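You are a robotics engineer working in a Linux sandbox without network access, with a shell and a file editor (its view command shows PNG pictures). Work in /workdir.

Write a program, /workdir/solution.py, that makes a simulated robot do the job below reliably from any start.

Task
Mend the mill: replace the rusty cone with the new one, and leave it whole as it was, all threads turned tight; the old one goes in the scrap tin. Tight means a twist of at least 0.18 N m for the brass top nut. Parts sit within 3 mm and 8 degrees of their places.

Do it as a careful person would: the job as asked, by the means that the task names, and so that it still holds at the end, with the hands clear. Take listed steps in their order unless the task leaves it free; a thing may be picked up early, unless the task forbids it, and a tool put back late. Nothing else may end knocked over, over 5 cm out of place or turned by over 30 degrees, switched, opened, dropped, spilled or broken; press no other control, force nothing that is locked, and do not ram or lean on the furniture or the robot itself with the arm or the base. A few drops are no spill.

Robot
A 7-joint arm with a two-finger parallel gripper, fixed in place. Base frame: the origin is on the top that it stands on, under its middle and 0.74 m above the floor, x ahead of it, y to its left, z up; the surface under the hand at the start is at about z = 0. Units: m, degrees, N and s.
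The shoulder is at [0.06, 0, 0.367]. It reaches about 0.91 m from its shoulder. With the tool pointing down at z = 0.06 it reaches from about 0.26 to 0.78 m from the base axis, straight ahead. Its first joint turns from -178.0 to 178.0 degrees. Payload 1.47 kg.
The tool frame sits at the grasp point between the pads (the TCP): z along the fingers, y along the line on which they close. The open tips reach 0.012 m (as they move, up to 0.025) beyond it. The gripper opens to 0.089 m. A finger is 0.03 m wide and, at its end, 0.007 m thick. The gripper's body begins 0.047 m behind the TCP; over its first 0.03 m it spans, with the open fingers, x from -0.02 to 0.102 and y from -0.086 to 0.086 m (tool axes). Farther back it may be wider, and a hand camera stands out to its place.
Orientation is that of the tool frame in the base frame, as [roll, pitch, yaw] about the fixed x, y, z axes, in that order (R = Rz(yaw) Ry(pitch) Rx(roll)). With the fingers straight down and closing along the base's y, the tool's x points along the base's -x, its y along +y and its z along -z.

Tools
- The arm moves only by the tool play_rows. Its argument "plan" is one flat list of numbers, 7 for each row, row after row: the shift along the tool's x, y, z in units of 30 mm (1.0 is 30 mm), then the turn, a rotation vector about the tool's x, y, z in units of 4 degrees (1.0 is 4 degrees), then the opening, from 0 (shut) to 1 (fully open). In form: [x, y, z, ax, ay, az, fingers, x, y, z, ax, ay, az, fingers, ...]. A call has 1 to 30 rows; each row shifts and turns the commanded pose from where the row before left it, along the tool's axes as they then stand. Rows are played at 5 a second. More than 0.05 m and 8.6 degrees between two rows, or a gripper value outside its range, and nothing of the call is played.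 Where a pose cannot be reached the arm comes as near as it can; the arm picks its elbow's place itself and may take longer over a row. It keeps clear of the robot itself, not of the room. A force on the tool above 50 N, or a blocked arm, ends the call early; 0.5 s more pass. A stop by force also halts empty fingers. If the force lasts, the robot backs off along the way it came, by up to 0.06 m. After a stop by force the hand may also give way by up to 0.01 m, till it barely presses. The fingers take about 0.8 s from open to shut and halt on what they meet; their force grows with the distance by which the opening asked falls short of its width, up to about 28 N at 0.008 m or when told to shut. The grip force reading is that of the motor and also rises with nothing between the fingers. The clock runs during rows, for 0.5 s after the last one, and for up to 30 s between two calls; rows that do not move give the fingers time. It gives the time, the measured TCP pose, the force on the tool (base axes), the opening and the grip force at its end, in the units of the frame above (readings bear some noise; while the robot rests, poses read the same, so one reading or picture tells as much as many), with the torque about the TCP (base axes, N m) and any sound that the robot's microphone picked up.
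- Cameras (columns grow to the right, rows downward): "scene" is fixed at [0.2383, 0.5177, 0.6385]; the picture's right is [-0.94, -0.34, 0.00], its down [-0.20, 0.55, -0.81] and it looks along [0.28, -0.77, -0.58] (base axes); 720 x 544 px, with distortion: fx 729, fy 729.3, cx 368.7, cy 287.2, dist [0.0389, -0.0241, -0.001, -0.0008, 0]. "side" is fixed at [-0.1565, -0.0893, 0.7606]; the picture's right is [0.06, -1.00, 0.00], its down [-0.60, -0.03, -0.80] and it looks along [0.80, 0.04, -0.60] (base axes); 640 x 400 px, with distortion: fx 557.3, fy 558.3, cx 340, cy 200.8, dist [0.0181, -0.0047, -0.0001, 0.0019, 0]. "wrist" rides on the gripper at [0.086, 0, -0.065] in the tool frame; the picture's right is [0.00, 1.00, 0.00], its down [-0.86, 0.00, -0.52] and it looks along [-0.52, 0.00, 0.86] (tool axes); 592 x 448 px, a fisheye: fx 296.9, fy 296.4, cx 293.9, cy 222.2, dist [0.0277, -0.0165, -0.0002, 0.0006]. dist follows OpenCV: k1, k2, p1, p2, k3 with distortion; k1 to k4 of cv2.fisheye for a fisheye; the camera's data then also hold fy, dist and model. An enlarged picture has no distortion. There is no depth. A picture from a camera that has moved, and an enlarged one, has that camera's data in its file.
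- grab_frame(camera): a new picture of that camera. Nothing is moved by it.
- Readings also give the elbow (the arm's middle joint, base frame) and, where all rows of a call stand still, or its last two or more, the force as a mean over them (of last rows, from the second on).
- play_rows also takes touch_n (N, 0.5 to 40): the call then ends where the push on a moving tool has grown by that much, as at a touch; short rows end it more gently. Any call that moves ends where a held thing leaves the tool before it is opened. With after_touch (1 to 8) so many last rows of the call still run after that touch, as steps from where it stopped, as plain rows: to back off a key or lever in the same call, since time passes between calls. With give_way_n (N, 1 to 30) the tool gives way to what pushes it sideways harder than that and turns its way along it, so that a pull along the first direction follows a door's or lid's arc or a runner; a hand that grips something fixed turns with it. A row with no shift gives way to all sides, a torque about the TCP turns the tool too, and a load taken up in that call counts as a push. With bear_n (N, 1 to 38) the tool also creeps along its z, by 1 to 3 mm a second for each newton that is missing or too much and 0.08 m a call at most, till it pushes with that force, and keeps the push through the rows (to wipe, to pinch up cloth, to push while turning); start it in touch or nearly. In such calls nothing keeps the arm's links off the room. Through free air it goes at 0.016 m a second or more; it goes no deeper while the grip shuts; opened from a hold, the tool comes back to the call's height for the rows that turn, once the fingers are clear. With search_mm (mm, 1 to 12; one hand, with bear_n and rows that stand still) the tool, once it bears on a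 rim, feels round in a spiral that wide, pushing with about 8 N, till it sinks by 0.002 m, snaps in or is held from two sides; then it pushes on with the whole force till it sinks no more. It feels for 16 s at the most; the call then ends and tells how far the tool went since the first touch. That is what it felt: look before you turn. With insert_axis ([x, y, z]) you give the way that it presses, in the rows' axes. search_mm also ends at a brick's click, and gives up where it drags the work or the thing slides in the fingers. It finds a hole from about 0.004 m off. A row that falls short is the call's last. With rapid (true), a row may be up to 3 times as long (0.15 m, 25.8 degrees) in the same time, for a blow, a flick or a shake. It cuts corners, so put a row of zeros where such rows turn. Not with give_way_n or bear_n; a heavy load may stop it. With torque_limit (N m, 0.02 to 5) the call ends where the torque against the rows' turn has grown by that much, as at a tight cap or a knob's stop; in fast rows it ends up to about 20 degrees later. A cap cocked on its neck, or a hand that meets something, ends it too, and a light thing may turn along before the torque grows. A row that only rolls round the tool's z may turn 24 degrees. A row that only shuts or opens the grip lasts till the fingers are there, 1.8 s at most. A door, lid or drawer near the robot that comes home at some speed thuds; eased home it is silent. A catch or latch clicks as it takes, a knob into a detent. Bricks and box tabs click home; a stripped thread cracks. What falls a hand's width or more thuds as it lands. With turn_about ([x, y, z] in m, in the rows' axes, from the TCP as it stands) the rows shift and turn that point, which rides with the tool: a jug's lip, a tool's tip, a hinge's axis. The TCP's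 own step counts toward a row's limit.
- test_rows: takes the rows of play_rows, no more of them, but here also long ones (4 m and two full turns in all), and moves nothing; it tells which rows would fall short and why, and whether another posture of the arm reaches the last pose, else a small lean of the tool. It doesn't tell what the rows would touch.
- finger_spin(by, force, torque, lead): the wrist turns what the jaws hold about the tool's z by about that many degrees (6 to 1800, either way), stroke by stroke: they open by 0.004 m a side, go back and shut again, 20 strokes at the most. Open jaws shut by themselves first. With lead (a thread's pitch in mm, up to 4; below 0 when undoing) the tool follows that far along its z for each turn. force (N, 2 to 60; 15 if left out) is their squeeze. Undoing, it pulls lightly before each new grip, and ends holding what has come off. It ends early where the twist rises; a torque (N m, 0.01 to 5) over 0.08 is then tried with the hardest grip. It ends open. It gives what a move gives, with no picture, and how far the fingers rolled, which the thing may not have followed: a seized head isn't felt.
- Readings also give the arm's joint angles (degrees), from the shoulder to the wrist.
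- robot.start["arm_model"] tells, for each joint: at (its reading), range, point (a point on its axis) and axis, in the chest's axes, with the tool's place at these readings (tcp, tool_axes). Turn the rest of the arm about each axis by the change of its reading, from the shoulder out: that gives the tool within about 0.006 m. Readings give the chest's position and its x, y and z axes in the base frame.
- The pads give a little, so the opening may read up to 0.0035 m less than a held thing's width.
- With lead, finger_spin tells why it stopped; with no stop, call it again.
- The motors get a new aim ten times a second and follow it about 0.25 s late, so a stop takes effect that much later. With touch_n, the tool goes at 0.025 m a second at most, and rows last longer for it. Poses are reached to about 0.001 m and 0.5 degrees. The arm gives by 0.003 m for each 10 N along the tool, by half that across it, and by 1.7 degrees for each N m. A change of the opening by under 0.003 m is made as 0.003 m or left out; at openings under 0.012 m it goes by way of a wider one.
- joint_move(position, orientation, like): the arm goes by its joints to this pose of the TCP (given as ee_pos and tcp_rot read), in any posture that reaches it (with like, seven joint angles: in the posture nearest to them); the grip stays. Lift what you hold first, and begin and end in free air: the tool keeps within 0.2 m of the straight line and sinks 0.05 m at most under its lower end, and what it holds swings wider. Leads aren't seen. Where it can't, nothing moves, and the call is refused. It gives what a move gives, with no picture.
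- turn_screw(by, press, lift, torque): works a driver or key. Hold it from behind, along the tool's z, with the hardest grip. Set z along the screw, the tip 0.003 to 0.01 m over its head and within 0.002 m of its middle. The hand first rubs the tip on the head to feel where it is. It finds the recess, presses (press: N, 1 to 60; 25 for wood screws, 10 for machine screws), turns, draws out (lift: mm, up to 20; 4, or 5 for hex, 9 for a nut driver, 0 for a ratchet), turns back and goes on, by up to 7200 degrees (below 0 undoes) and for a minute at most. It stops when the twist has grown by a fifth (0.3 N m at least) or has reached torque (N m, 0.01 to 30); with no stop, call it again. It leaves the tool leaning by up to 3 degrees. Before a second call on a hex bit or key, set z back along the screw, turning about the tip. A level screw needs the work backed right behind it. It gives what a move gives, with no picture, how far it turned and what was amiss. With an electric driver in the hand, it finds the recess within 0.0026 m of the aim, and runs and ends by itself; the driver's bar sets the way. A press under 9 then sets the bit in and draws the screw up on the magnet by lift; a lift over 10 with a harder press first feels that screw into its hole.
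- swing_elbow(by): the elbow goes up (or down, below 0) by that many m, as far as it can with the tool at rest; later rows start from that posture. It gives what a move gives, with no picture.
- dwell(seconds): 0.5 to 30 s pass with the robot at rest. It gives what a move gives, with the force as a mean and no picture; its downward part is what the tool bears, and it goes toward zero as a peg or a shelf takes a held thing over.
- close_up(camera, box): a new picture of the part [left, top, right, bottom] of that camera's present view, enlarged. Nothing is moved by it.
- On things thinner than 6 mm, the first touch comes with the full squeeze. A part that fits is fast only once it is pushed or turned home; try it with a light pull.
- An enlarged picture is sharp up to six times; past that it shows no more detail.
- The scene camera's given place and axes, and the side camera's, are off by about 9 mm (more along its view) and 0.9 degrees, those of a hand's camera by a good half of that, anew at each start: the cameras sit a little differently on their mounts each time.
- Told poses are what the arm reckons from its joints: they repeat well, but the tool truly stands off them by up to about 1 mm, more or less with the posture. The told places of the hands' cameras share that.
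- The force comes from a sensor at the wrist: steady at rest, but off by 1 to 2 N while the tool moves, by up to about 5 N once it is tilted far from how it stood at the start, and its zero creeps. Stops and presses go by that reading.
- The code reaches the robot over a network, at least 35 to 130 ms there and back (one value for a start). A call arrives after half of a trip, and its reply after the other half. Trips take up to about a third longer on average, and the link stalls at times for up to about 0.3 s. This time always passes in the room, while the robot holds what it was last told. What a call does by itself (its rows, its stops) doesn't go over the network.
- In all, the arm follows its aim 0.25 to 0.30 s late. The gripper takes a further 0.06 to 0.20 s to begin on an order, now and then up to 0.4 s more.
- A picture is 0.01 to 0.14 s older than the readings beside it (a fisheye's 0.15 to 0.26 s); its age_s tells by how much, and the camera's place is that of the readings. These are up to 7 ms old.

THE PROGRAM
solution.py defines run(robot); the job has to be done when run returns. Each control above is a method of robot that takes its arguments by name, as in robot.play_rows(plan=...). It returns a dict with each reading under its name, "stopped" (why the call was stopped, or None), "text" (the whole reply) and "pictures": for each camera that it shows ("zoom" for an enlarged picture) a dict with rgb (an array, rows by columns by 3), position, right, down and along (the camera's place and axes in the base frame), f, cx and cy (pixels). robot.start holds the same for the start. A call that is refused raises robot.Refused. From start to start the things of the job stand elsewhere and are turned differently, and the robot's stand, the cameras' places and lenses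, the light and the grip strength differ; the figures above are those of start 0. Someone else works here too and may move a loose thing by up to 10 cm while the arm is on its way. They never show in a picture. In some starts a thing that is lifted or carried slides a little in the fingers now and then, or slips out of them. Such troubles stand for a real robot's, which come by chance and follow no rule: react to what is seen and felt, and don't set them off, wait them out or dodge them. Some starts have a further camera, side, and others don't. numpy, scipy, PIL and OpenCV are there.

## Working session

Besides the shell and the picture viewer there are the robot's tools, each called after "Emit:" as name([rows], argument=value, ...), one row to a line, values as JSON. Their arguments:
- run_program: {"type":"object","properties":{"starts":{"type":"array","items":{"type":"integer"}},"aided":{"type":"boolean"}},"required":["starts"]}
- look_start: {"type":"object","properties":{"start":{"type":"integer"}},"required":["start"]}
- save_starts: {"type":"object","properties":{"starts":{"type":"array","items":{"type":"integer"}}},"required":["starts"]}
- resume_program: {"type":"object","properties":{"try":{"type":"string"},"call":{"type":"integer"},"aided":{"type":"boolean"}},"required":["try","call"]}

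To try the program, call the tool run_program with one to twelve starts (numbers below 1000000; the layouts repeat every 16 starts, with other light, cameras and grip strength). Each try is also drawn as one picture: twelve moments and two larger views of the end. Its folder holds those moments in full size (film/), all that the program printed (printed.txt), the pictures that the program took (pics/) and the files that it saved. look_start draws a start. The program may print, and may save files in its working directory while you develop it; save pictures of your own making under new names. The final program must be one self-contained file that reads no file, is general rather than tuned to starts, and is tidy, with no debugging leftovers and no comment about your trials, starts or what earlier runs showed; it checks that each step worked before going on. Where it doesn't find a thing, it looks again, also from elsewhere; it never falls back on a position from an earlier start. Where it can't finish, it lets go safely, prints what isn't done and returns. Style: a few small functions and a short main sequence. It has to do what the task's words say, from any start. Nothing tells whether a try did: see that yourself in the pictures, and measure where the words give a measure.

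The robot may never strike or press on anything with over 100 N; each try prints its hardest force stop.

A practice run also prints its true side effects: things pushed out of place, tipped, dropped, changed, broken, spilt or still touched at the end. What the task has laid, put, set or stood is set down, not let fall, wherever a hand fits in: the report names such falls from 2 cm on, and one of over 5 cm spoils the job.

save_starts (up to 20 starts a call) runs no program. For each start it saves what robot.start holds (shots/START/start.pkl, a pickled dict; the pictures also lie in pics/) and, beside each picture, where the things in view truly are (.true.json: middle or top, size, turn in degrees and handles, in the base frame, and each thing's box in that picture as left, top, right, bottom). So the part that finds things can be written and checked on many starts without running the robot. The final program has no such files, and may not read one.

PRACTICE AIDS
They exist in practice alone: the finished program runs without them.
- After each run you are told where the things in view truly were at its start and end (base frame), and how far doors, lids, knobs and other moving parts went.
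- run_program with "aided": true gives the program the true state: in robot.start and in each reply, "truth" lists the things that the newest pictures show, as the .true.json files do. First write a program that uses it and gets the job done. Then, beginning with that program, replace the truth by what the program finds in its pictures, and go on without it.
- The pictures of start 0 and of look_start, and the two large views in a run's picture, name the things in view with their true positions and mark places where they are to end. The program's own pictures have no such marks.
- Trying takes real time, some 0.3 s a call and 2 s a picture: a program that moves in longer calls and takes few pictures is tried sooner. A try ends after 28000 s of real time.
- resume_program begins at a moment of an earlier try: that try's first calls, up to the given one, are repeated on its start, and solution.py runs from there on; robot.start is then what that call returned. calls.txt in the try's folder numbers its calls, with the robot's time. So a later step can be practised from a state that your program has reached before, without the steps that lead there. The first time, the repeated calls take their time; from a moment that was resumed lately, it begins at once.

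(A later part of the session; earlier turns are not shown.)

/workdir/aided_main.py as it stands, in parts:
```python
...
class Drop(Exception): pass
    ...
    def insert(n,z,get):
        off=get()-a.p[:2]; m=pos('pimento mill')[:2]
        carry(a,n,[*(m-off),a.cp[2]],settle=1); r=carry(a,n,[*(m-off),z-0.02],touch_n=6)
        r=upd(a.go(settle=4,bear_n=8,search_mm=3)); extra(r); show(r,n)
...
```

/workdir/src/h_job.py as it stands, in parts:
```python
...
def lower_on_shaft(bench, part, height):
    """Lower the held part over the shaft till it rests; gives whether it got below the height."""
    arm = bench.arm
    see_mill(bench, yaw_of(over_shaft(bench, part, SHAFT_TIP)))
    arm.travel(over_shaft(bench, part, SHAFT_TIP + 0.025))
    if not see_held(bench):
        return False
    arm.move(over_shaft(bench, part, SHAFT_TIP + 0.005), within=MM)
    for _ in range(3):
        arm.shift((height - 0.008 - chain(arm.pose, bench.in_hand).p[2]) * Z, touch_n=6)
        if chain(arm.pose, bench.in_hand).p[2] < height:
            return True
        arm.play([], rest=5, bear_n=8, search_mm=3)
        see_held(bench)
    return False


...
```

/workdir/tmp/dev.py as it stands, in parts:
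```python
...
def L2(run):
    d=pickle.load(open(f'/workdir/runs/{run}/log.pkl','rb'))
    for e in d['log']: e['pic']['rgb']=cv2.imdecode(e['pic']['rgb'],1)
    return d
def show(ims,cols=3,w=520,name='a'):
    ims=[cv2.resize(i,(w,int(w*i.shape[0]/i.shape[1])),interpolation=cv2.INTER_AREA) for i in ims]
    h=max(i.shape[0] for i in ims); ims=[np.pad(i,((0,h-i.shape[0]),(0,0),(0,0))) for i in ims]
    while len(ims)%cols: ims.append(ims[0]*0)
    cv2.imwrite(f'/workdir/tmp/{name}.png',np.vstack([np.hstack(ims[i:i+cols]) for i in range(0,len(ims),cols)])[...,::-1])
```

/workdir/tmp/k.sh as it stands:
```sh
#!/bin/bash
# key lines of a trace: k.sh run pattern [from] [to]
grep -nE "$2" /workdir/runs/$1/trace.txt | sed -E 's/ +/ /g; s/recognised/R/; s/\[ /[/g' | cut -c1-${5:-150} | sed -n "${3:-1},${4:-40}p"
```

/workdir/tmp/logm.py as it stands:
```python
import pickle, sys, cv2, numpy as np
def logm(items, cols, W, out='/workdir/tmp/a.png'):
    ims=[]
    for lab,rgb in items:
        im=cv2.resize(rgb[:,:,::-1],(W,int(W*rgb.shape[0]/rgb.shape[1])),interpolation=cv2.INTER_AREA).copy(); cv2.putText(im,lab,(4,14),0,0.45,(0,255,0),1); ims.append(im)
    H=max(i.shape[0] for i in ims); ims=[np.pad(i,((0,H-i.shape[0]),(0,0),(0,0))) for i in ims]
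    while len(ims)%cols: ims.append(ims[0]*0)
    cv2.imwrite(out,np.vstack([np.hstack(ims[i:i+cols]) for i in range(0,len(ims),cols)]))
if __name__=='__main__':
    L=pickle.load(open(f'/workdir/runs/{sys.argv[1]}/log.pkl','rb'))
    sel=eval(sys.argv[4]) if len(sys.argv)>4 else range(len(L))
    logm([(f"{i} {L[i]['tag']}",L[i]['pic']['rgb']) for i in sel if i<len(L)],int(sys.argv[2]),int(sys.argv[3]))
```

```bash
cd /workdir && grep -h "come off its thread" runs/02*/trace.txt | sed -E 's/ +/ /g' | cut -c1-170; for r in runs/02[01]*; do echo $r $(grep -h "recognised mill" $r/trace.txt | sed -E 's/.*\] \[ *([-0-9. ]+)\] y.*/\1/' | awk '{printf "%s,%s ", $1,$2}' | cut -c1-200); done; head -60 runs/021_start52/calls.txt | tail -16 | cut -c1-200
```

```text
50 308s finger by=-900 force=30 lead=-1.25 [ 379.9 -500.9 191.8] y-52 l0 F [ 0.5 0. -0.7] w25.5 j [ -78 35 25 96 -17 54 -175] -550.0 it has come off its thread and is sti
46 309s finger by=-900 force=30 lead=-1.25 [ 332.1 -474.3 189.7] y-50 l-0 F [ 0.2 -0.3 -1. ] w25.6 j [ -91 29 34 108 -21 50 -176] -720.0 it has come off its thread and is
47 300s finger by=-900 force=30 lead=-1.25 [ 387.1 -444.2 191.1] y-44 l-0 F [-0.1 0.3 -0.9] w25.7 j [ -83 29 33 107 -20 50 -176] -540.0 it has come off its thread and is 
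59 519s finger by=-900 force=30 lead=-1.25 [ 370.6 -409.7 192.7] y-38 l-0 F [-0.3 0. -1.2] w26.0 j [ -97 26 48 116 -27 49 -176] -482.0 it has come off its thread and is s
238 1204s finger by=-900 force=30 lead=-1.25 [ 370.1 -409.2 191. ] y-74 l0 F [ 0.5 1.2 -1.1] w25.7 j [ -54 18 2 117 -1 45 -158] -540.0 it has come off its thread and is s
48 306s finger by=-900 force=30 lead=-1.25 [ 387.8 -501.1 191.3] y-55 l-0 F [-0.2 0.3 -1.1] w25.6 j [ -69 34 14 94 -10 54 -175] -540.0 it has come off its thread and is s
203 928s finger by=-900 force=30 lead=-1.25 [ 386.8 -500.7 191.5] y-54 l-0 F [ 0.3 0. -1.7] w25.6 j [ -69 34 15 94 -11 53 -176] -540.0 it has come off its thread and is s
76 382s finger by=-900 force=30 lead=-1.25 [ 351.3 -438.9 191.5] y-46 l-0 F [-0.2 0.3 -0.4] w26.9 j [ -92 26 39 113 -22 48 -176] -540.0 it has come off its thread and is 
52 369s finger by=-900 force=30 lead=-1.25 [550.3 -8.4 191.1] y-18 l-0 F [ 0.1 -0.7 -0.9] w26.7 j [ -22 16 22 122 -8 43 -157] -342.0 it has come off its thread and is sti
392 1504s finger by=-900 force=30 lead=-1.25 [ 607.4 -177. 190.1] y-6 l-0 F [ 0.3 -0.2 0.1] w25.7 j [ -49 35 37 100 -26 54 -175] -550.0 it has come off its thread and is 
67 359s finger by=-900 force=30 lead=-1.25 [ 301.4 -659.8 190.3] y-90 l0 F [ 0.2 0. -0.6] w25.7 j [ -75 59 11 50 -10 71 -156] -540.0 it has come off its thread and is sti
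52 298s finger by=-900 force=30 lead=-1.25 [ 341. -594.5 192.3] y-80 l0 F [ 0. 0. -0.2] w25.5 j [ -73 46 12 74 -10 61 -159] -540.0 it has come off its thread and is still
51 324s finger by=-900 force=30 lead=-1.25 [ 389.6 -563.8 198. ] y-70 l1 F [ 0.9 -0.1 0. ] w25.6 j [ -70 44 15 77 -12 60 -164] -720.0 it has come off its thread and is st
51 295s finger by=-900 force=30 lead=-1.25 [633.8 -71.8 191. ] y-0 l0 F [ 0. 0. -0.5] w25.7 j [ -34 33 31 100 -21 52 -174] -540.0 it has come off its thread and is still 
64 348s finger by=-900 force=30 lead=-1.25 [ 341.7 -511.6 191.2] y-51 l0 F [-0.5 -0.1 -0.6] w25.6 j [ -89 35 34 98 -23 54 -176] -550.0 it has come off its thread and is s
runs/020_start39 376.4,-502.2 380.5,-500.4 380.2,-500. 380.1,-500.2 380.4,-500.5 380.7,-499.8 380.8,-500.3 380.7,-500.4 380.5,-500.3 380.4,-500. 380.2,-499.9 380.4,-500.2
runs/020_start40 340.2,-470.4 332.5,-473.7 332.5,-473.6 332.3,-473.3 332.5,-473. 332.9,-473.3 332.6,-472.8 332.8,-472.9 332.4,-473.2 332.7,-472.6 332.6,-473. 332.4,-472.9
runs/020_start41 387.9,-445.4 386.4,-443.8 386.4,-443.5 386.4,-443.3 386.4,-443.5 386.7,-443.4 386.4,-443.4 386.9,-443.3 386.6,-443.5 386.8,-443.2 386.3,-443.6 386.5,-443.4
runs/020_start42 369.8,-413.7 369.3,-409.9 369.5,-409.7 368.8,-409.4 369.2,-409.2 369.4,-409.6 369.6,-408.3 369.2,-409.2 370.1,-409.5 369.5,-409.4 369.5,-409.5 368.5,-409.3 368.8,-409.5 368.6,-409.1 368.3,-409.3 369.1
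runs/020_start46 388.,-504.4 386.9,-501.6 387.2,-501.6 387.,-501.6 386.5,-501.8 387.9,-501. 387.1,-501.8 387.,-501.7 387.,-501.4 386.8,-500.5 387.,-501.2 387.2,-501.5 387.1,-501.5 387.1,-501.3 387.6,-500.7 387.,-500.4
runs/020_start47 350.3,-442.1 351.3,-439.7 351.4,-439.7 351.4,-439.8 351.2,-440.1 351.2,-439.8 351.3,-439.9 351.1,-440.9 351.3,-440.3 351.2,-439.9 351.5,-439.9 351.3,-439.5
runs/021_start48 545.5,-22.2 550.2,-8.3 549.8,-8.2 550.2,-8.2 550.2,-8.1 550.1,-8.1 550.,-8.2 550.5,-8. 549.9,-8.1 550.4,-8.3 550.2,-8.1 550.4,-7.9 531.9,6.5 606.6,-177.2 606.4,-175.7 606.5,-175.9 606.6,-175.9 606.5,-
runs/021_start49 289.,-662.6 300.1,-665.3 302.4,-659.5 302.6,-659.9 302.5,-659.8 302.4,-659.7 302.5,-658.7 302.8,-659.9 303.3,-659. 302.5,-659.7 302.8,-658.4 303.1,-658.9 303.,-659.1
runs/021_start50 336.7,-599.1 340.7,-595.5 341.2,-594.7 341.2,-594.7 341.1,-594.8 341.,-595.3 341.6,-594.9 341.1,-595.3 341.3,-595.8 341.,-595. 341.6,-594.9 341.4,-595.7 341.5,-595.3
runs/021_start52 394.1,-573.2 388.6,-563.9 389.,-563.6 384.3,-552.1 384.6,-551.8 384.2,-552.1 385.,-551. 385.2,-550.9 385.1,-550.8 385.2,-551.3 383.7,-550.4 385.6,-551.4 384.6,-550.6 385.6,-551.4 385.,-551.4 385.,-551
runs/021_start53 633.1,-81. 633.5,-71.9 633.5,-71.7 633.5,-71.6 633.8,-71.4 633.4,-71.6 633.1,-71.6 633.7,-72. 633.,-71.6 633.4,-72.1 633.3,-71.3 633.6,-71.5 633.4,-71.7
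runs/021_start54 349.9,-516. 341.2,-511.1 341.5,-510.6 341.5,-510.6 341.3,-510.7 341.3,-510.8 341.1,-511.4 341.3,-510.7 341.2,-510.7 341.5,-510.9 341.7,-510.7 341.5,-510.9 341.4,-511. 341.4,-510.8
45 107.4 s play_rows
46 110.2 s play_rows
47 185.1 s finger_spin
48 186.1 s play_rows
49 261.6 s finger_spin
50 262.6 s play_rows
51 324.3 s finger_spin
52 325.3 s play_rows
53 329.7 s play_rows
54 332.2 s dwell
55 333.2 s play_rows
56 335.1 s play_rows
57 340.7 s play_rows
58 340.8 s close_up
59 342.2 s play_rows
60 342.3 s close_up
```

View /workdir/runs/021_start52/film.png

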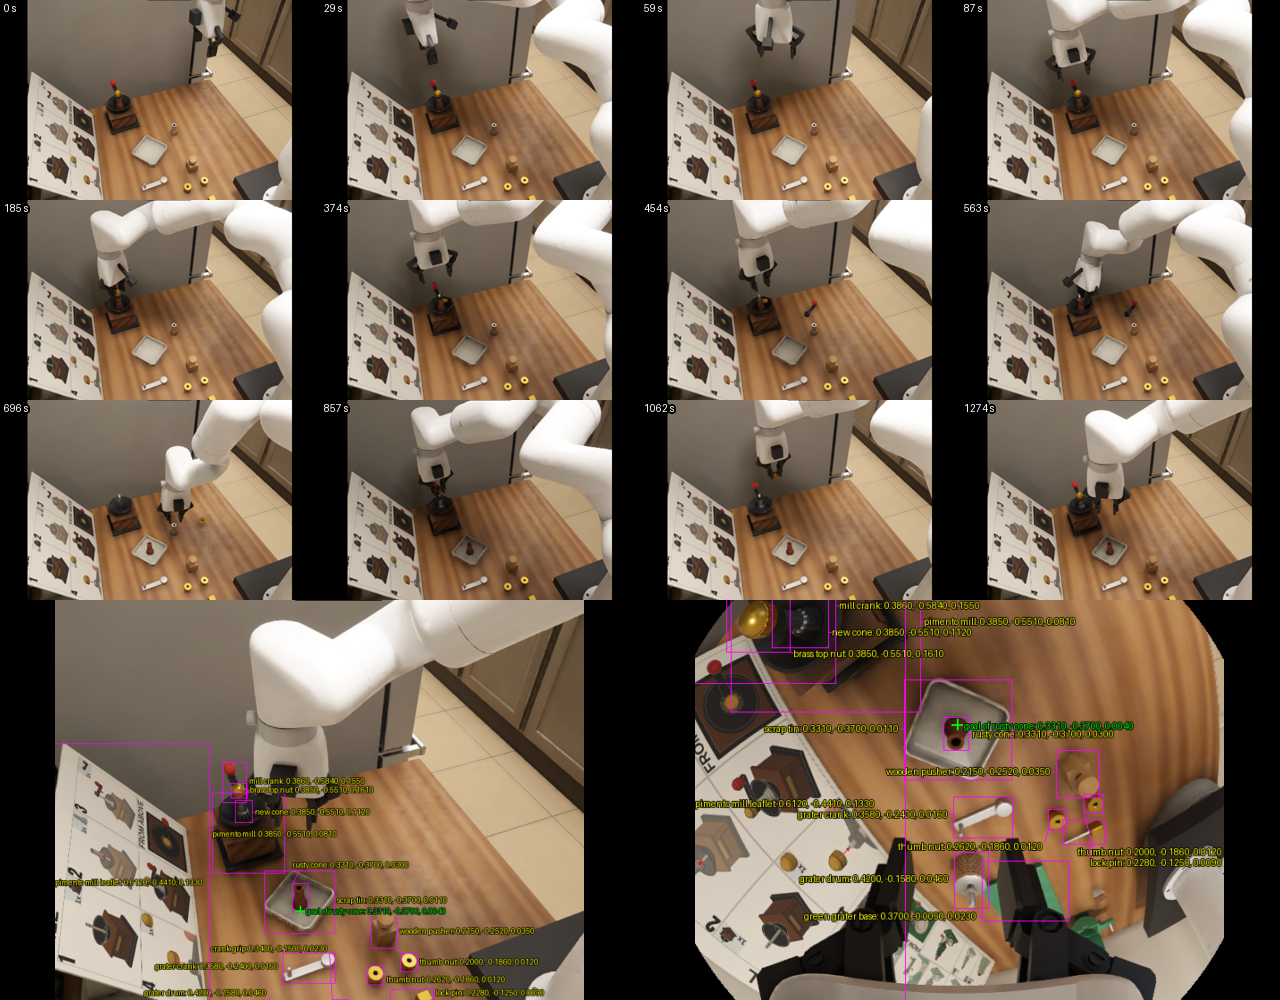

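```bash
cd /workdir && grep -H "search_mm" runs/0[12]*/trace.txt | sed -E 's/ +/ /g; s/runs\///; s/\/trace.txt//; s/j \[[^]]*\]//' | cut -c1-330 | tail -40
```

```text
012_start4:166 468s play_r bear_n=8 search_mm=3 [ 390.5 -564.9 185. ] y-266 l2 F [-1.1 3.2 1.5] w25.7  stopped in row 5: it sank and bears again, or is held from two sides
014_start5:148 457s play_r bear_n=8 search_mm=3 [632.7 -71.2 164. ] y-209 l-0 F [-0.3 0. 1.7] w22.8  stopped in row 5: it sank and bears again, or is held from two sides
014_start6:441 973s play_r bear_n=8 search_mm=3 [ 341.6 -510.1 185.7] y-266 l-1 F [1.4 0.8 0.2] w24.8  stopped in row 5: it sank and bears again, or is held from two sides
014_start6:444 984s play_r bear_n=8 search_mm=3 [ 341. -509.4 186.2] y-266 l-2 F [0.5 0.7 0.5] w24.8  stopped in row 5: it sank and bears again, or is held from two sides
014_start6:447 994s play_r bear_n=8 search_mm=3 [ 340.9 -508.6 186.1] y-265 l-3 F [-0.6 -0.4 0.6] w24.8  stopped in row 5: it sank and bears again, or is held from two sides
017_start19:158 633s play_r bear_n=8 search_mm=3 [ 226.1 -410. 164.2] y79 l-1 F [ 3.5 -0.5 -1.6] w22.9  stopped in row 5: it sank and bears again, or is held from two sides
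017_start20:146 551s play_r bear_n=8 search_mm=3 [ 389.8 -564.7 163.6] y-270 l1 F [ 0.7 -1.6 -0.8] w22.8  stopped in row 5: it sank and bears again, or is held from two sides
017_start21:379 1547s play_r bear_n=8 search_mm=3 [631.8 -70.1 164.5] y-206 l-6 F [0.5 1.1 0.1] w22.8  stopped in row 5: it sank and bears again, or is held from two sides
017_start22:144 585s play_r bear_n=8 search_mm=3 [ 342. -509.9 164.1] y-269 l-1 F [ 1.3 -1.9 0.2] w22.9  stopped in row 5: it sank and bears again, or is held from two sides
017_start22:170 737s play_r bear_n=8 search_mm=3 [ 344.6 -508.4 184.4] y-267 l-2 F [ 5.6 -7.3 6.2] w25.5  
017_start25:173 679s play_r bear_n=8 search_mm=3 [ 387. -444.3 165.4] y87 l-1 F [ 2.9 -2. -0.9] w22.8  stopped in row 5: it sank and bears again, or is held from two sides
017_start25:329 1364s play_r bear_n=8 search_mm=3 [ 387.7 -442.9 164.2] y87 l-5 F [-0.1 1. 1.9] w22.8  stopped in row 5: it sank and bears again, or is held from two sides
017_start25:438 1999s play_r bear_n=8 search_mm=3 [ 387.2 -445.1 164.4] y88 l-0 F [-0.3 0.9 1.4] w22.8  stopped in row 5: it sank and bears again, or is held from two sides
017_start25:594 2661s play_r bear_n=8 search_mm=3 [ 386.4 -442.3 165.9] y87 l-6 F [ 5.2 -1.6 -0.7] w22.8  stopped in row 5: it sank and bears again, or is held from two sides
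017_start25:704 3281s play_r bear_n=8 search_mm=3 [ 386.7 -443.3 164.7] y87 l-1 F [ 1.7 -1.2 -1. ] w22.8  stopped in row 5: it sank and bears again, or is held from two sides
017_start27:204 964s play_r bear_n=8 search_mm=3 [ 340.4 -480.4 194.9] y-265 l-12 F [-0.6 0.8 -0.8] w17.2  stopped in row 5: it sank and bears again, or is held from two sides
017_start27:207 974s play_r bear_n=8 search_mm=3 [ 340.3 -479.9 136.8] y-265 l-9 F [-0.3 0.1 -0.2] w17.2  stopped in row 5: it sank and bears again, or is held from two sides
017_start27:210 994s play_r bear_n=8 search_mm=3 [ 341.2 -479. 135.9] y-266 l-10 F [-3.6 1.3 7.9] w17.2  
018_start30:276 960s play_r bear_n=8 search_mm=3 [ 388.5 -500.1 184.4] y-261 l0 F [-1.6 3.4 1.3] w25.6  stopped in row 5: it sank and bears again, or is held from two sides
019_start28:202 669s play_r bear_n=8 search_mm=3 [ 97.8 -623.9 164.9] y-229 l-1 F [ 1.3 -3.9 -2.1] w22.7  stopped in row 5: it sank and bears again, or is held from two sides
019_start28:253 773s play_r bear_n=8 search_mm=3 [ 96.8 -623.3 164.3] y-229 l-1 F [ 1.3 -4.6 -2.5] w22.7  stopped in row 5: it sank and bears again, or is held from two sides
020_start46:146 486s play_r bear_n=8 search_mm=3 [ 386.9 -500. 164.5] y-255 l-1 F [ 2.1 -1.5 -2. ] w22.8  stopped in row 5: it sank and bears again, or is held from two sides
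020_start47:283 846s play_r bear_n=8 search_mm=3 [ 350.7 -438. 164.1] y86 l-6 F [0.7 0.9 0.6] w22.8  stopped in row 5: it sank and bears again, or is held from two sides
021_start48:264 871s play_r bear_n=8 search_mm=3 [551.2 -8.5 184.7] y-214 l1 F [-2.1 -1.6 8.2] w25.7  
021_start48:267 882s play_r bear_n=8 search_mm=3 [550.8 -8.5 184.4] y-214 l1 F [ 4. 0.6 -1.7] w25.7  stopped in row 5: it sank and bears again, or is held from two sides
021_start48:270 892s play_r bear_n=8 search_mm=3 [550.5 -8.4 184.1] y-214 l0 F [ 3.4 1.6 -2.1] w25.7  stopped in row 5: it sank and bears again, or is held from two sides
021_start48:525 1811s play_r bear_n=8 search_mm=3 [ 607. -177. 184.3] y-227 l-1 F [-0.2 0.2 0.7] w26.4  stopped in row 5: it sank and bears again, or is held from two sides
021_start48:528 1826s play_r bear_n=8 search_mm=3 [ 603.3 -178.4 184.4] y-227 l-2 F [ 4. 0.7 -1.3] w26.1  stopped in row 5: it sank and bears again, or is held from two sides
021_start50:311 875s play_r bear_n=8 search_mm=3 [ 342.8 -593.2 164.9] y45 l-4 F [0.5 0.4 0.8] w22.7  stopped in row 5: it sank and bears again, or is held from two sides
```

```bash
cd /workdir && grep -H "see_held" runs/02*/trace.txt | sed -E 's/ +/ /g; s/runs\///; s/\/trace.txt//; s/see_held//' | cut -c1-130 | grep "top nut"; n=$(grep -n "did not go on the shaft" runs/021_start48/trace.txt | head -1 | cut -d: -f1); sed -n "$((n-24)),$((n+12))p" runs/021_start48/trace.txt | sed -E 's/ +/ /g; s/j \[[^]]*\]//' | cut -c1-250
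```

```text
020_start39:  top nut True like 0.62 [ 0.7 -0. 25.6] lean -0.2 err [0. 0.5 1.7] y130 t0
020_start39:  top nut True like 0.62 [ 0.3 -0. 25.9] lean 0.1 err [0.4 0.5 1.2] y133 t0
020_start40:  top nut True like 0.66 [ 0.2 0.1 26.1] lean 0.2 err [-0.4 0.4 0.5] y137 t1
020_start40:  top nut True like 0.72 [-0.5 -0. 25.1] lean 0.1 err [ 0.3 -0.4 1.3] y106 t0
020_start41:  top nut True like 0.48 [ 0.9 0. 27. ] lean 0.2 err [-0.4 -0.2 0.7] y110 t0
020_start41:  top nut True like 0.54 [ 0.3 0. 26.9] lean 0.0 err [-0. 1. 0.3] y93 t0
020_start42:  top nut True like 0.66 [ 0.9 0.1 27.7] lean -0.0 err [-1.1 -0.1 1. ] y-69 t0
020_start42:  top nut True like 0.59 [ 0.1 0. 26.9] lean 0.1 err [-0.1 -0.2 0.7] y-59 t0
020_start42:  top nut True like 0.75 [ 0.5 0. 25.2] lean -0.0 err [0.6 0.5 2.3] y7 t1
020_start42:  top nut True like 0.60 [ 0.9 -0. 25.9] lean 0.1 err [ 0.5 -0.4 1.3] y30 t0
020_start46:  top nut True like 0.69 [-0.1 0. 27. ] lean 0.3 err [-0.6 -0.4 0.2] y167 t0
020_start46:  top nut True like 0.65 [-0.8 -0. 26.2] lean 0.2 err [-0.4 -0.7 0.2] y116 t0
020_start46:  top nut True like 0.71 [-0.9 0.1 27.9] lean -0.0 err [ 0.3 0.5 -0.7] y-14 t1
020_start46:  top nut True like 0.69 [-0.2 -0. 26.1] lean 0.2 err [-0.5 -0.6 0.2] y-117 t0
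020_start47:  top nut True like 0.61 [-0.7 0. 27.8] lean 0.2 err [ 0.5 -0.3 0.3] y124 t0
020_start47:  top nut True like 0.68 [-0.1 -0. 26.5] lean -0.0 err [-0.2 -1.7 1.1] y127 t0
021_start48:  top nut True like 0.63 [ 0.1 -0. 24.9] lean -0.0 err [ 0.7 -0.8 2.7] y-40 t0
021_start48:  top nut True like 0.65 [ 0. 0. 24.1] lean -0.0 err [ 1. -0.4 2.2] y-33 t0
021_start48:  top nut True like 0.66 [ 0. 0. 23.4] lean -0.0 err [ 0.7 -0.4 2.6] y-33 t0
021_start48:  top nut True like 0.69 [ 0. 0. 23.2] lean -0.0 err [ 0.5 -0.4 2.5] y-34 t0
021_start48:  top nut True like 0.66 [ 0.1 -0. 25.2] lean -0.0 err [-0.4 -0.6 2.1] y-86 t1
021_start48:  top nut True like 0.41 [ 0. 0. 29.9] lean -0.0 err [ 0.2 -1.2 -8.5] y-87 t0
021_start48:  top nut True like 0.61 [ 0.9 0. 29.1] lean 0.2 err [-0.6 -0.4 2.1] y141 t0
021_start48:  top nut True like 0.75 [ 0.1 -0. 24.5] lean -0.0 err [ 0.2 -0.2 1.6] y109 t0
021_start48:  top nut True like 0.76 [ 0.1 -0. 24. ] lean -0.0 err [ 0.2 -0.3 1.9] y106 t0
021_start48:  top nut True like 0.73 [ 0.2 -0. 22.8] lean -0.0 err [-0.2 -0.7 2.2] y99 t1
021_start49:  top nut True like 0.67 [-0. 0. 25.5] lean -0.1 err [ 0.4 -0.3 1. ] y95 t0
021_start49:  top nut True like 0.66 [ 0.4 0. 25.4] lean -0.1 err [-0.4 -0.3 0.5] y95 t0
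021_start50:  top nut True like 0.57 [ 5.1 0.1 25.4] lean -54.8 err [-1.2 0.5 1.5] y71 t55
021_start50:  top nut True like 0.63 [ 0.1 -0. 25.2] lean -0.0 err [0.1 1.8 1.1] y37 t0
021_start52:  top nut True like 0.38 [-10.8 0.6 25.9] lean 2.7 err [2.1 2.5 6.4] y3 t121
021_start52:  top nut False like 0.22 [-0.2 0. 26. ] lean 0.2 err [ 2.8 1.6 -3.5] y-1 t129
021_start52:  top nut True like 0.35 [-0.2 -0. 24.2] lean 0.2 err [ 0.2 2.7 -2.5] y75 t128
021_start52:  top nut True like 0.31 [ 0.7 -0. 31.3] lean 0.0 err [-0.5 5.1 -4.9] y72 t147
021_start52:  top nut True like 0.81 [-7.5 -0. 15.6] lean 111.5 err [0. 0.1 1.4] y132 t111
021_start52:  top nut True like 0.48 [ 0.6 -0.1 29.5] lean -0.1 err [-0.2 0.5 0. ] y95 t1
021_start53:  top nut True like 0.70 [ 0.6 0. 26.3] lean -0.4 err [-0.2 0.5 0.7] y34 t0
021_start53:  top nut True like 0.69 [ 0.1 0. 26.2] lean -0.1 err [-0.2 -0.3 0.3] y-19 t0
021_start54:  top nut True like 0.77 [-6.3 0.7 15.5] lean 111.6 err [0. 0.8 1.2] y118 t111
021_start54:  top nut True like 0.69 [-1.2 -0. 26.6] lean -0.0 err [-0. -0.2 1.2] y168 t0
253 838s play_r touch_n=6 [ 621.2 -140.9 27. ] y-111 l-0 F [-0.2 -0.7 0.3] w42.2  
254 839s play_r [ 621.1 -140.8 27.1] y-111 l-0 F [-0.3 -0.6 0.4] w26.7  
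255 841s play_r touch_n=15 [ 621.9 -140.2 56.8] y-111 l-0 F [ 0. -0.5 -0.2] w26.7  
256 847s play_r [514. -68.1 250.1] y-211 l-0 F [ 0.2 -0.7 -0.2] w26.7  
257 pic 87 close_up
 recognised mill True like 0.67 tint [1 4] [550.4 -7.9 80.5] y83.6 t0.0 err [-0.6 1.1 -0.5] y-96 t0
258 849s play_r [550.1 -7.2 250. ] y-211 l-0 F [-0.3 -0.7 -0.1] w26.7  
259 851s play_r [549.6 -6.8 213. ] y-211 l-0 F [-0.1 -0.6 -0.2] w26.7  
260 pic 88 close_up
 see_held top nut True like 0.63 [ 0.1 -0. 24.9] lean -0.0 err [ 0.7 -0.8 2.7] y-40 t0
261 852s play_r [550.4 -6.9 191.1] y-211 l-0 F [-0.5 -0.9 -0.3] w26.7  
262 853s play_r [550. -8.1 191. ] y-211 l0 F [-0.5 -0.6 -0.3] w26.7  
263 854s play_r touch_n=6 [550.9 -8.4 185.7] y-211 l0 F [ 0. -0.9 0.9] w26.1  stopped in row 1: the force on the tool changed by as much as was asked; the commanded pose now lies on the row's line, as far along as the tool got
264 871s play_r bear_n=8 search_mm=3 [551.2 -8.5 184.7] y-214 l1 F [-2.1 -1.6 8.2] w25.7  
265 pic 89 close_up
 see_held top nut True like 0.65 [ 0. 0. 24.1] lean -0.0 err [ 1. -0.4 2.2] y-33 t0
266 873s play_r touch_n=6 [551.2 -8.6 184.7] y-214 l1 F [ 0.5 -0.4 1. ] w25.7  stopped in row 1: the force on the tool changed by as much as was asked; the commanded pose now lies on the row's line, as far along as the tool got
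267 882s play_r bear_n=8 search_mm=3 [550.8 -8.5 184.4] y-214 l1 F [ 4. 0.6 -1.7] w25.7  stopped in row 5: it sank and bears again, or is held from two sides
268 pic 90 close_up
 see_held top nut True like 0.66 [ 0. 0. 23.4] lean -0.0 err [ 0.7 -0.4 2.6] y-33 t0
269 883s play_r touch_n=6 [550.8 -8.5 184.4] y-214 l1 F [0.9 1.4 0.5] w25.7  stopped in row 1: the force on the tool changed by as much as was asked; the commanded pose now lies on the row's line, as far along as the tool got
270 892s play_r bear_n=8 search_mm=3 [550.5 -8.4 184.1] y-214 l0 F [ 3.4 1.6 -2.1] w25.7  stopped in row 5: it sank and bears again, or is held from two sides
271 pic 91 close_up
 see_held top nut True like 0.69 [ 0. 0. 23.2] lean -0.0 err [ 0.5 -0.4 2.5] y-34 t0
!! TROUBLE the top nut did not go on the shaft
== back_off cpu86 mb311
272 895s dwell seconds=2 [550.4 -8.5 184.2] y-214 l0 F [ 3.4 1.7 -1.8] w25.7  
273 896s play_r [547.4 -9.1 248. ] y-214 l0 F [ -0.2 -0.7 -17. ] w25.7  
== set_down cpu86 mb311
274 900s play_r [ 602.6 -181.6 249.7] y-266 l0 F [ 0. -0.6 -16.6] w25.7  
275 pic 92 close_up
 see_held top nut True like 0.66 [ 0.1 -0. 25.2] lean -0.0 err [-0.4 -0.6 2.1] y-86 t1
276 903s play_r [ 604.1 -179.4 249.7] y-266 l0 F [ 0.1 -0.8 -16.7] w25.7  
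277 904s play_r [ 608.5 -183.3 181.1] y-267 l0 F [ -2.2 -0.5 -13. ] w25.7  stopped in row 5: the force on the tool passed its limit at 57 N (the readings are from after the stop)
!! TROUBLE the arm was stopped: stopped in row 5: the force on the tool passed its limit at 57 N (the readings are from after the stop); the commanded pose is now the measured one
== back_off cpu86 mb311
278 907s dwell seconds=2 [ 608.6 -183.4 180.7] y-267 l-0 F [ -1.7 -0.5 -14. ] w25.7  
```

```bash
cd /workdir && tmp/k.sh 021_start52 "top nut|TROUBLE|DROP|back_off" 1 90 175; grep -h "see_held" runs/01[789]*/trace.txt runs/02*/trace.txt | grep -v "top nut" | awk '{k=($2=="crank")?"crank":"cone"; for(i=1;i<=NF;i++) if($i=="like") printf "%s %s\n", k, $(i+1)}' | sort | awk '{a[$1]=a[$1]" "$2} END{for(k in a) print k, a[k]}' | cut -c1-400
```

```text
45:== put_aside top nut cpu13 mb277
56: see_on_shaft top nut like 0.74 dz0.2 [389. -563.6 161.8] y0.0 t0.0 err [-1. 0.4 0.8] y-89 t0
57: plan_grasp top nut t0 y-240 l-0 pt[0. 0. 7.] w26 at[0. 0. 20.]
69:!! EMULATED DROP
70:!! TROUBLE the part slipped out of the fingers
71:== back_off cpu14 mb277
75:== survey top nut cpu14 mb277
76:== rummage top nut cpu14 mb277
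90: see_on_shaft top nut like 0.32 dzNone None 
91: R top nut True like 0.59 tint [32 77] [365.4 -570.3 115.5] y-122.3 t36.1 err [-3.6 -4.3 7.5] y17 t140
92: R top nut True like 0.54 tint [31 75] [365.5 -568.5 117.6] y154.3 t15.0 err [-3.5 -2.5 9.6] y17 t140
93: R top nut True like 0.54 tint [31 76] [366.3 -569.7 115.8] y-61.7 t23.9 err [-2.7 -3.7 7.8] y17 t140
94: R top nut True like 0.58 tint [32 77] [365.4 -570.3 115.5] y-122.4 t36.2 err [-3.6 -4.3 7.5] y17 t140
95: R top nut True like 0.55 tint [32 77] [366.5 -570.1 115.2] y-51.4 t25.1 err [-2.5 -4.1 7.2] y17 t140
96: R top nut True like 0.54 tint [31 77] [364.9 -568.6 116. ] y149.6 t15.0 err [-4.1 -2.6 8. ] y17 t140
97: R top nut True like 0.50 tint [31 77] [363.2 -565.3 109.8] y150.0 t74.6 err [-5.8 0.7 1.8] y17 t140
98: R top nut True like 0.47 tint [32 77] [365.1 -571.6 112.8] y34.1 t108.0 err [-3.9 -5.6 4.8] y17 t140
99: R top nut True like 0.52 tint [31 74] [366.3 -565.1 111.6] y60.0 t30.2 err [-2.7 0.9 3.6] y17 t140
100: R top nut True like 0.53 tint [31 74] [366.3 -565.1 111.6] y60.0 t30.1 err [-2.7 0.9 3.6] y17 t140
102: plan_grasp top nut t36 None
133:== survey top nut cpu38 mb285
144: R top nut False like 0.23 tint [30 33] [458.9 -567.9 13. ] y6.2 t90.0 err [88.9 -2.9 -94. ] y20 t140
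149: R top nut False like 0.31 tint [29 22] [440.2 -597.3 10.6] y0.0 t0.0 err [70.2 -32.3 -96.4] y20 t140
150:== rummage top nut cpu51 mb285
161: see_on_shaft top nut like 0.10 dzNone None 
162: R top nut True like 0.71 tint [31 78] [366.3 -569.2 115.6] y-115.7 t38.3 err [-3.7 -4.2 8.6] y20 t140
163: R top nut True like 0.71 tint [31 77] [366.3 -569.2 115.5] y-128.7 t38.2 err [-3.7 -4.2 8.5] y20 t140
164: R top nut True like 0.58 tint [33 78] [368.6 -570.1 111.3] y-103.8 t77.9 err [-1.4 -5.1 4.3] y20 t140
165: R top nut True like 0.68 tint [31 78] [366.3 -569.4 115.3] y-104.4 t36.5 err [-3.7 -4.4 8.3] y20 t140
166: R top nut True like 0.71 tint [31 78] [366.2 -569.3 115.5] y-120.1 t36.6 err [-3.8 -4.3 8.5] y20 t140
167: R top nut True like 0.70 tint [31 78] [366.2 -569.2 115.4] y-131.7 t38.7 err [-3.8 -4.2 8.4] y20 t140
168: R top nut True like 0.67 tint [32 76] [369.4 -564.1 108. ] y-118.6 t141.5 err [-0.6 0.9 1. ] y20 t140
169: R top nut True like 0.68 tint [32 77] [369.3 -564.1 108. ] y-113.8 t141.7 err [-0.7 0.9 1. ] y20 t140
170: R top nut True like 0.53 tint [31 77] [365.9 -567.3 116.7] y153.5 t17.0 err [-4.1 -2.3 9.7] y20 t140
171: R top nut True like 0.69 tint [31 78] [366.2 -569.3 115.2] y-122.3 t36.1 err [-3.8 -4.3 8.2] y20 t140
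172: plan_grasp top nut t38 y45 l21 pt[0. 0. 7.] w26 at[10. 0. 22.]
173:== put_aside top nut cpu62 mb308
174: plan_grasp top nut t38 y45 l21 pt[0. 0. 7.] w26 at[10. 0. 22.]
182:!! EMULATED DROP
183:!! TROUBLE the part slipped out of the fingers
184:== back_off cpu63 mb308
188:== survey top nut cpu63 mb308
189:== rummage top nut cpu63 mb308
200: see_on_shaft top nut like 0.09 dzNone None 
201: R top nut True like 0.66 tint [33 72] [365.3 -563.9 107. ] y65.7 t151.1 err [0.3 2.1 -1. ] y9 t141
202: R top nut True like 0.62 tint [31 76] [364.1 -562.3 114.3] y180.0 t27.9 err [-0.9 3.7 6.3] y9 t141
203: R top nut True like 0.65 tint [31 75] [364.4 -562.5 114.1] y152.2 t19.6 err [-0.6 3.5 6.1] y9 t141
204: R top nut True like 0.62 tint [32 74] [365. -563.9 115. ] y-118.7 t17.1 err [-0. 2.1 7. ] y9 t141
205: R top nut True like 0.64 tint [31 75] [364.4 -562.4 113.9] y-152.0 t19.1 err [-0.6 3.6 5.9] y9 t141
206: R top nut True like 0.66 tint [33 75] [364.4 -565.2 108.5] y56.4 t143.2 err [-0.6 0.8 0.5] y9 t141
207: R top nut True like 0.67 tint [31 75] [364.3 -562.5 114.2] y-149.4 t18.7 err [-0.7 3.5 6.2] y9 t141
208: R top nut True like 0.64 tint [31 76] [364.8 -562.4 113.8] y-0.0 t14.1 err [-0.2 3.6 5.8] y9 t141
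209: R top nut True like 0.61 tint [33 71] [366.8 -565. 115.4] y-54.5 t33.8 err [1.8 1. 7.4] y9 t141
210: R top nut True like 0.63 tint [31 77] [364.1 -562.3 114.4] y180.0 t31.4 err [-0.9 3.7 6.4] y9 t141
212: plan_grasp top nut t19 y-152 l-21 pt[0. 0. 7.] w26 at[-10. 0. 20.]
213:== put_aside top nut cpu75 mb308
214: plan_grasp top nut t19 y-152 l-21 pt[0. 0. 7.] w26 at[-10. 0. 20.]
224: see_held top nut True like 0.38 [-10.8 0.6 25.9] lean 2.7 err [2.1 2.5 6.4] y3 t121
231:== survey top nut cpu77 mb308
244: R top nut True like 0.66 tint [36 79] [75.9 -435.1 10.6] y-0.0 t0.0 err [1.9 2.9 -1.4] y3 t126
247: R top nut True like 0.50 tint [42 93] [77.5 -430.9 10.6] y8.0 t0.0 err [3.5 7.1 -1.4] y3 t126
250: R top nut True like 0.53 tint [42 93] [77.3 -431.5 10.6] y-0.0 t0.0 err [3.3 6.5 -1.4] y3 t126
369:== put_on top nut cpu103 mb327
370:== fetch top nut cpu103 mb327
371: plan_grasp top nut t0 y-255 l-0 pt[0. 0. 7.] w26 at[0. 0. 20.]
374: R top nut True like 0.67 tint [41 79] [75.8 -436.3 10.6] y-4.0 t0.0 err [1.8 1.7 -1.4] y3 t126
375: plan_grasp top nut t0 y-259 l-0 pt[0. 0. 7.] w26 at[0. 0. 20.]
378: R top nut True like 0.71 tint [41 79] [75.5 -436.3 10.6] y-12.0 t0.0 err [1.5 1.7 -1.4] y3 t126
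379: plan_grasp top nut t0 y-267 l-0 pt[0. 0. 7.] w26 at[0. 0. 20.]
382: R top nut True like 0.65 tint [38 82] [74.7 -436.5 10.6] y-8.0 t0.0 err [0.7 1.5 -1.4] y3 t126
383: plan_grasp top nut t0 y-263 l-0 pt[0. 0. 7.] w26 at[0. 0. 20.]
394: see_held top nut False like 0.22 [-0.2 0. 26. ] lean 0.2 err [2.8 1.6 -3.5] y-1 t129
395:!! TROUBLE the top nut did not go on the shaft
396:== back_off cpu103 mb327
402: see_held top nut True like 0.35 [-0.2 -0. 24.2] lean 0.2 err [0.2 2.7 -2.5] y75 t128
410: R top nut True like 0.49 tint [51 85] [125.4 -503.5 10.6] y64.9 t0.0 err [-0.6 3.5 -0.4] y83 t146
415:== put_on top nut cpu104 mb327
416:== fetch top nut cpu104 mb327
417: plan_grasp top nut t0 y-250 l-0 pt[0. 0. 7.] w26 at[0. 0. 20.]
420: R top nut True like 0.61 tint [47 85] [123.3 -511.8 10.6] y60.9 t0.0 err [-2.7 -4.8 -0.4] y83 t146
421: plan_grasp top nut t0 y-254 l-0 pt[0. 0. 7.] w26 at[0. 0. 20.]
424: R top nut True like 0.58 tint [50 84] [123.8 -510. 10.6] y56.9 t0.0 err [-2.2 -3. -0.4] y83 t146
425: plan_grasp top nut t0 y-258 l-0 pt[0. 0. 7.] w26 at[0. 0. 20.]
428: R top nut True like 0.45 tint [43 82] [127.5 -501.8 10.6] y64.9 t0.0 err [1.5 5.2 -0.4] y83 t146
429: plan_grasp top nut t0 y-250 l-0 pt[0. 0. 7.] w26 at[0. 0. 20.]
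432: R top nut True like 0.54 tint [42 82] [125. -501.6 10.6] y60.9 t0.0 err [-1. 5.4 -0.4] y83 t146
433: plan_grasp top nut t0 y-254 l-0 pt[0. 0. 7.] w26 at[0. 0. 20.]
444: see_held top nut True like 0.31 [0.7 -0. 31.3] lean 0.0 err [-0.5 5.1 -4.9] y72 t147
463: see_on_shaft top nut like 0.28 dzNone None 
464:!! TROUBLE the top nut is not seen on the shaft
crank  0.31 0.50 0.51 0.52 0.52 0.53 0.53 0.54 0.55 0.55 0.57 0.58 0.58 0.59 0.59 0.59 0.60 0.60 0.61 0.61 0.61 0.62 0.63 0.63 0.63 0.64 0.64 0.64 0.65 0.65 0.65 0.65 0.66 0.66 0.66 0.66 0.66 0.67 0.67 0.67 0.67 0.68 0.68 0.68 0.68 0.68 0.69 0.69 0.69 0.69 0.69 0.69 0.69 0.69 0.69 0.69 0.70 0.70 0.70 0.70 0.70 0.70 0.70 0.70 0.70 0.70 0.71 0.71 0.71 0.72 0.72 0.73 0.73 0.73 0.73 0.74 0.74 0.74 0.7
cone  0.24 0.28 0.29 0.39 0.40 0.40 0.40 0.41 0.42 0.44 0.45 0.46 0.46 0.48 0.49 0.49 0.49 0.50 0.50 0.50 0.51 0.51 0.51 0.52 0.52 0.53 0.54 0.54 0.54 0.54 0.55 0.55 0.56 0.56 0.56 0.57 0.57 0.57 0.57 0.57 0.58 0.58 0.58 0.58 0.59 0.59 0.60 0.61 0.62 0.62 0.63 0.64 0.65 0.65 0.65 0.65 0.66 0.66 0.66 0.66 0.66 0.66 0.67 0.67 0.67 0.68 0.68 0.69 0.69 0.69 0.69 0.69 0.71 0.71 0.72 0.72 0.72 0.72 0.72
```

```bash
cd /workdir && cat tmp/v.py tmp/dev.py; grep -n -B3 -E "recognised top nut|see_held top nut" runs/021_start52/trace.txt | grep -E "pic|top nut" | sed -E 's/ +/ /g' | cut -c1-90 | sed -n '20,200p' | grep -E "pic" | tr '\n' ';'
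```

```text
import sys; sys.path.insert(0,'/workdir/tmp')
from dev import *
d=L2(sys.argv[1]); show([d['log'][int(k)]['pic']['rgb'] for k in sys.argv[2:]],cols=min(3,len(sys.argv)-2),w=450)
import sys, pickle, glob, time, re, os
sys.path.insert(0,'/workdir/tmp')
from logm import logm
exec(compile(''.join(open(f).read() for f in sorted(glob.glob('/workdir/src/[a-z]_*.py'))),'src','exec'))
np.set_printoptions(precision=2, suppress=True, linewidth=160)
def L(run): return pickle.load(open(f'/workdir/runs/{run}/log.pkl','rb'))
def V(e,mount): return View(e['pic'],Pose(e['p'],e['R']),mount)
def tr(e,n):
    for t in e['truth']:
        if t['name']==n and 'centre' in t: return t
def overlay(view, items, k=2):
    im=cv2.resize(view.picture['rgb'],None,fx=k,fy=k,interpolation=cv2.INTER_CUBIC)
    im=(255*(im/255.)**0.75).astype(np.uint8)
    for sh,pose in items:
        p,_=sh.edges(pose,view.eye)
        for u,v in (view.pixels(p)+0.5)*k-0.5:
            if abs(u)<1e4 and abs(v)<1e4: cv2.circle(im,(int(u*8),int(v*8)),10,(0,255,0),-1,cv2.LINE_AA,3)
    return im
RUNS=['010_start0','010_start1','010_start2','010_start3']
def L2(run):
    d=pickle.load(open(f'/workdir/runs/{run}/log.pkl','rb'))
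    for e in d['log']: e['pic']['rgb']=cv2.imdecode(e['pic']['rgb'],1)
    return d
def show(ims,cols=3,w=520,name='a'):
    ims=[cv2.resize(i,(w,int(w*i.shape[0]/i.shape[1])),interpolation=cv2.INTER_AREA) for i in ims]
    h=max(i.shape[0] for i in ims); ims=[np.pad(i,((0,h-i.shape[0]),(0,0),(0,0))) for i in ims]
    while len(ims)%cols: ims.append(ims[0]*0)
    cv2.imwrite(f'/workdir/tmp/{name}.png',np.vstack([np.hstack(ims[i:i+cols]) for i in range(0,len(ims),cols)])[...,::-1])
199-131 pic 44 close_up;223-139 pic 45 close_up;241-155 pic 49 close_up;243-157 pic 50 close_up;246-159 pic 51 close_up;249-161 pic 52 close_up;373-248 pic 78 close_up;377-250 pic 79 close_up;381-252 pic 80 close_up;393-261 pic 82 close_up;401-265 pic 83 close_up;409-272 pic 84 close_up;419-275 pic 85 close_up;423-277 pic 86 close_up;427-279 pic 87 close_up;431-281 pic 88 close_up;443-290 pic 90 close_up;492-329 pic 103 close_up;501-331 pic 104 close_up;506-334 pic 105 close_up;516-341 pic 106 close_up;533-356 pic 110 close_up;535-358 pic 111 close_up;538-360 pic 112 close_up;542-362 pic 113 close_up;546-364 pic 114 close_up;558-373 pic 116 close_up;
```

```bash
cd /workdir && python3 - <<'E'
import sys; sys.path.insert(0,'tmp')
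from dev import *
d=L2('021_start52'); show([d['log'][k]['pic']['rgb'] for k in (49,50,51,52,78,80,84,86,88,82,90,110,111,113,114,44)],cols=4,w=300)
E
```

```text
(no output)
```

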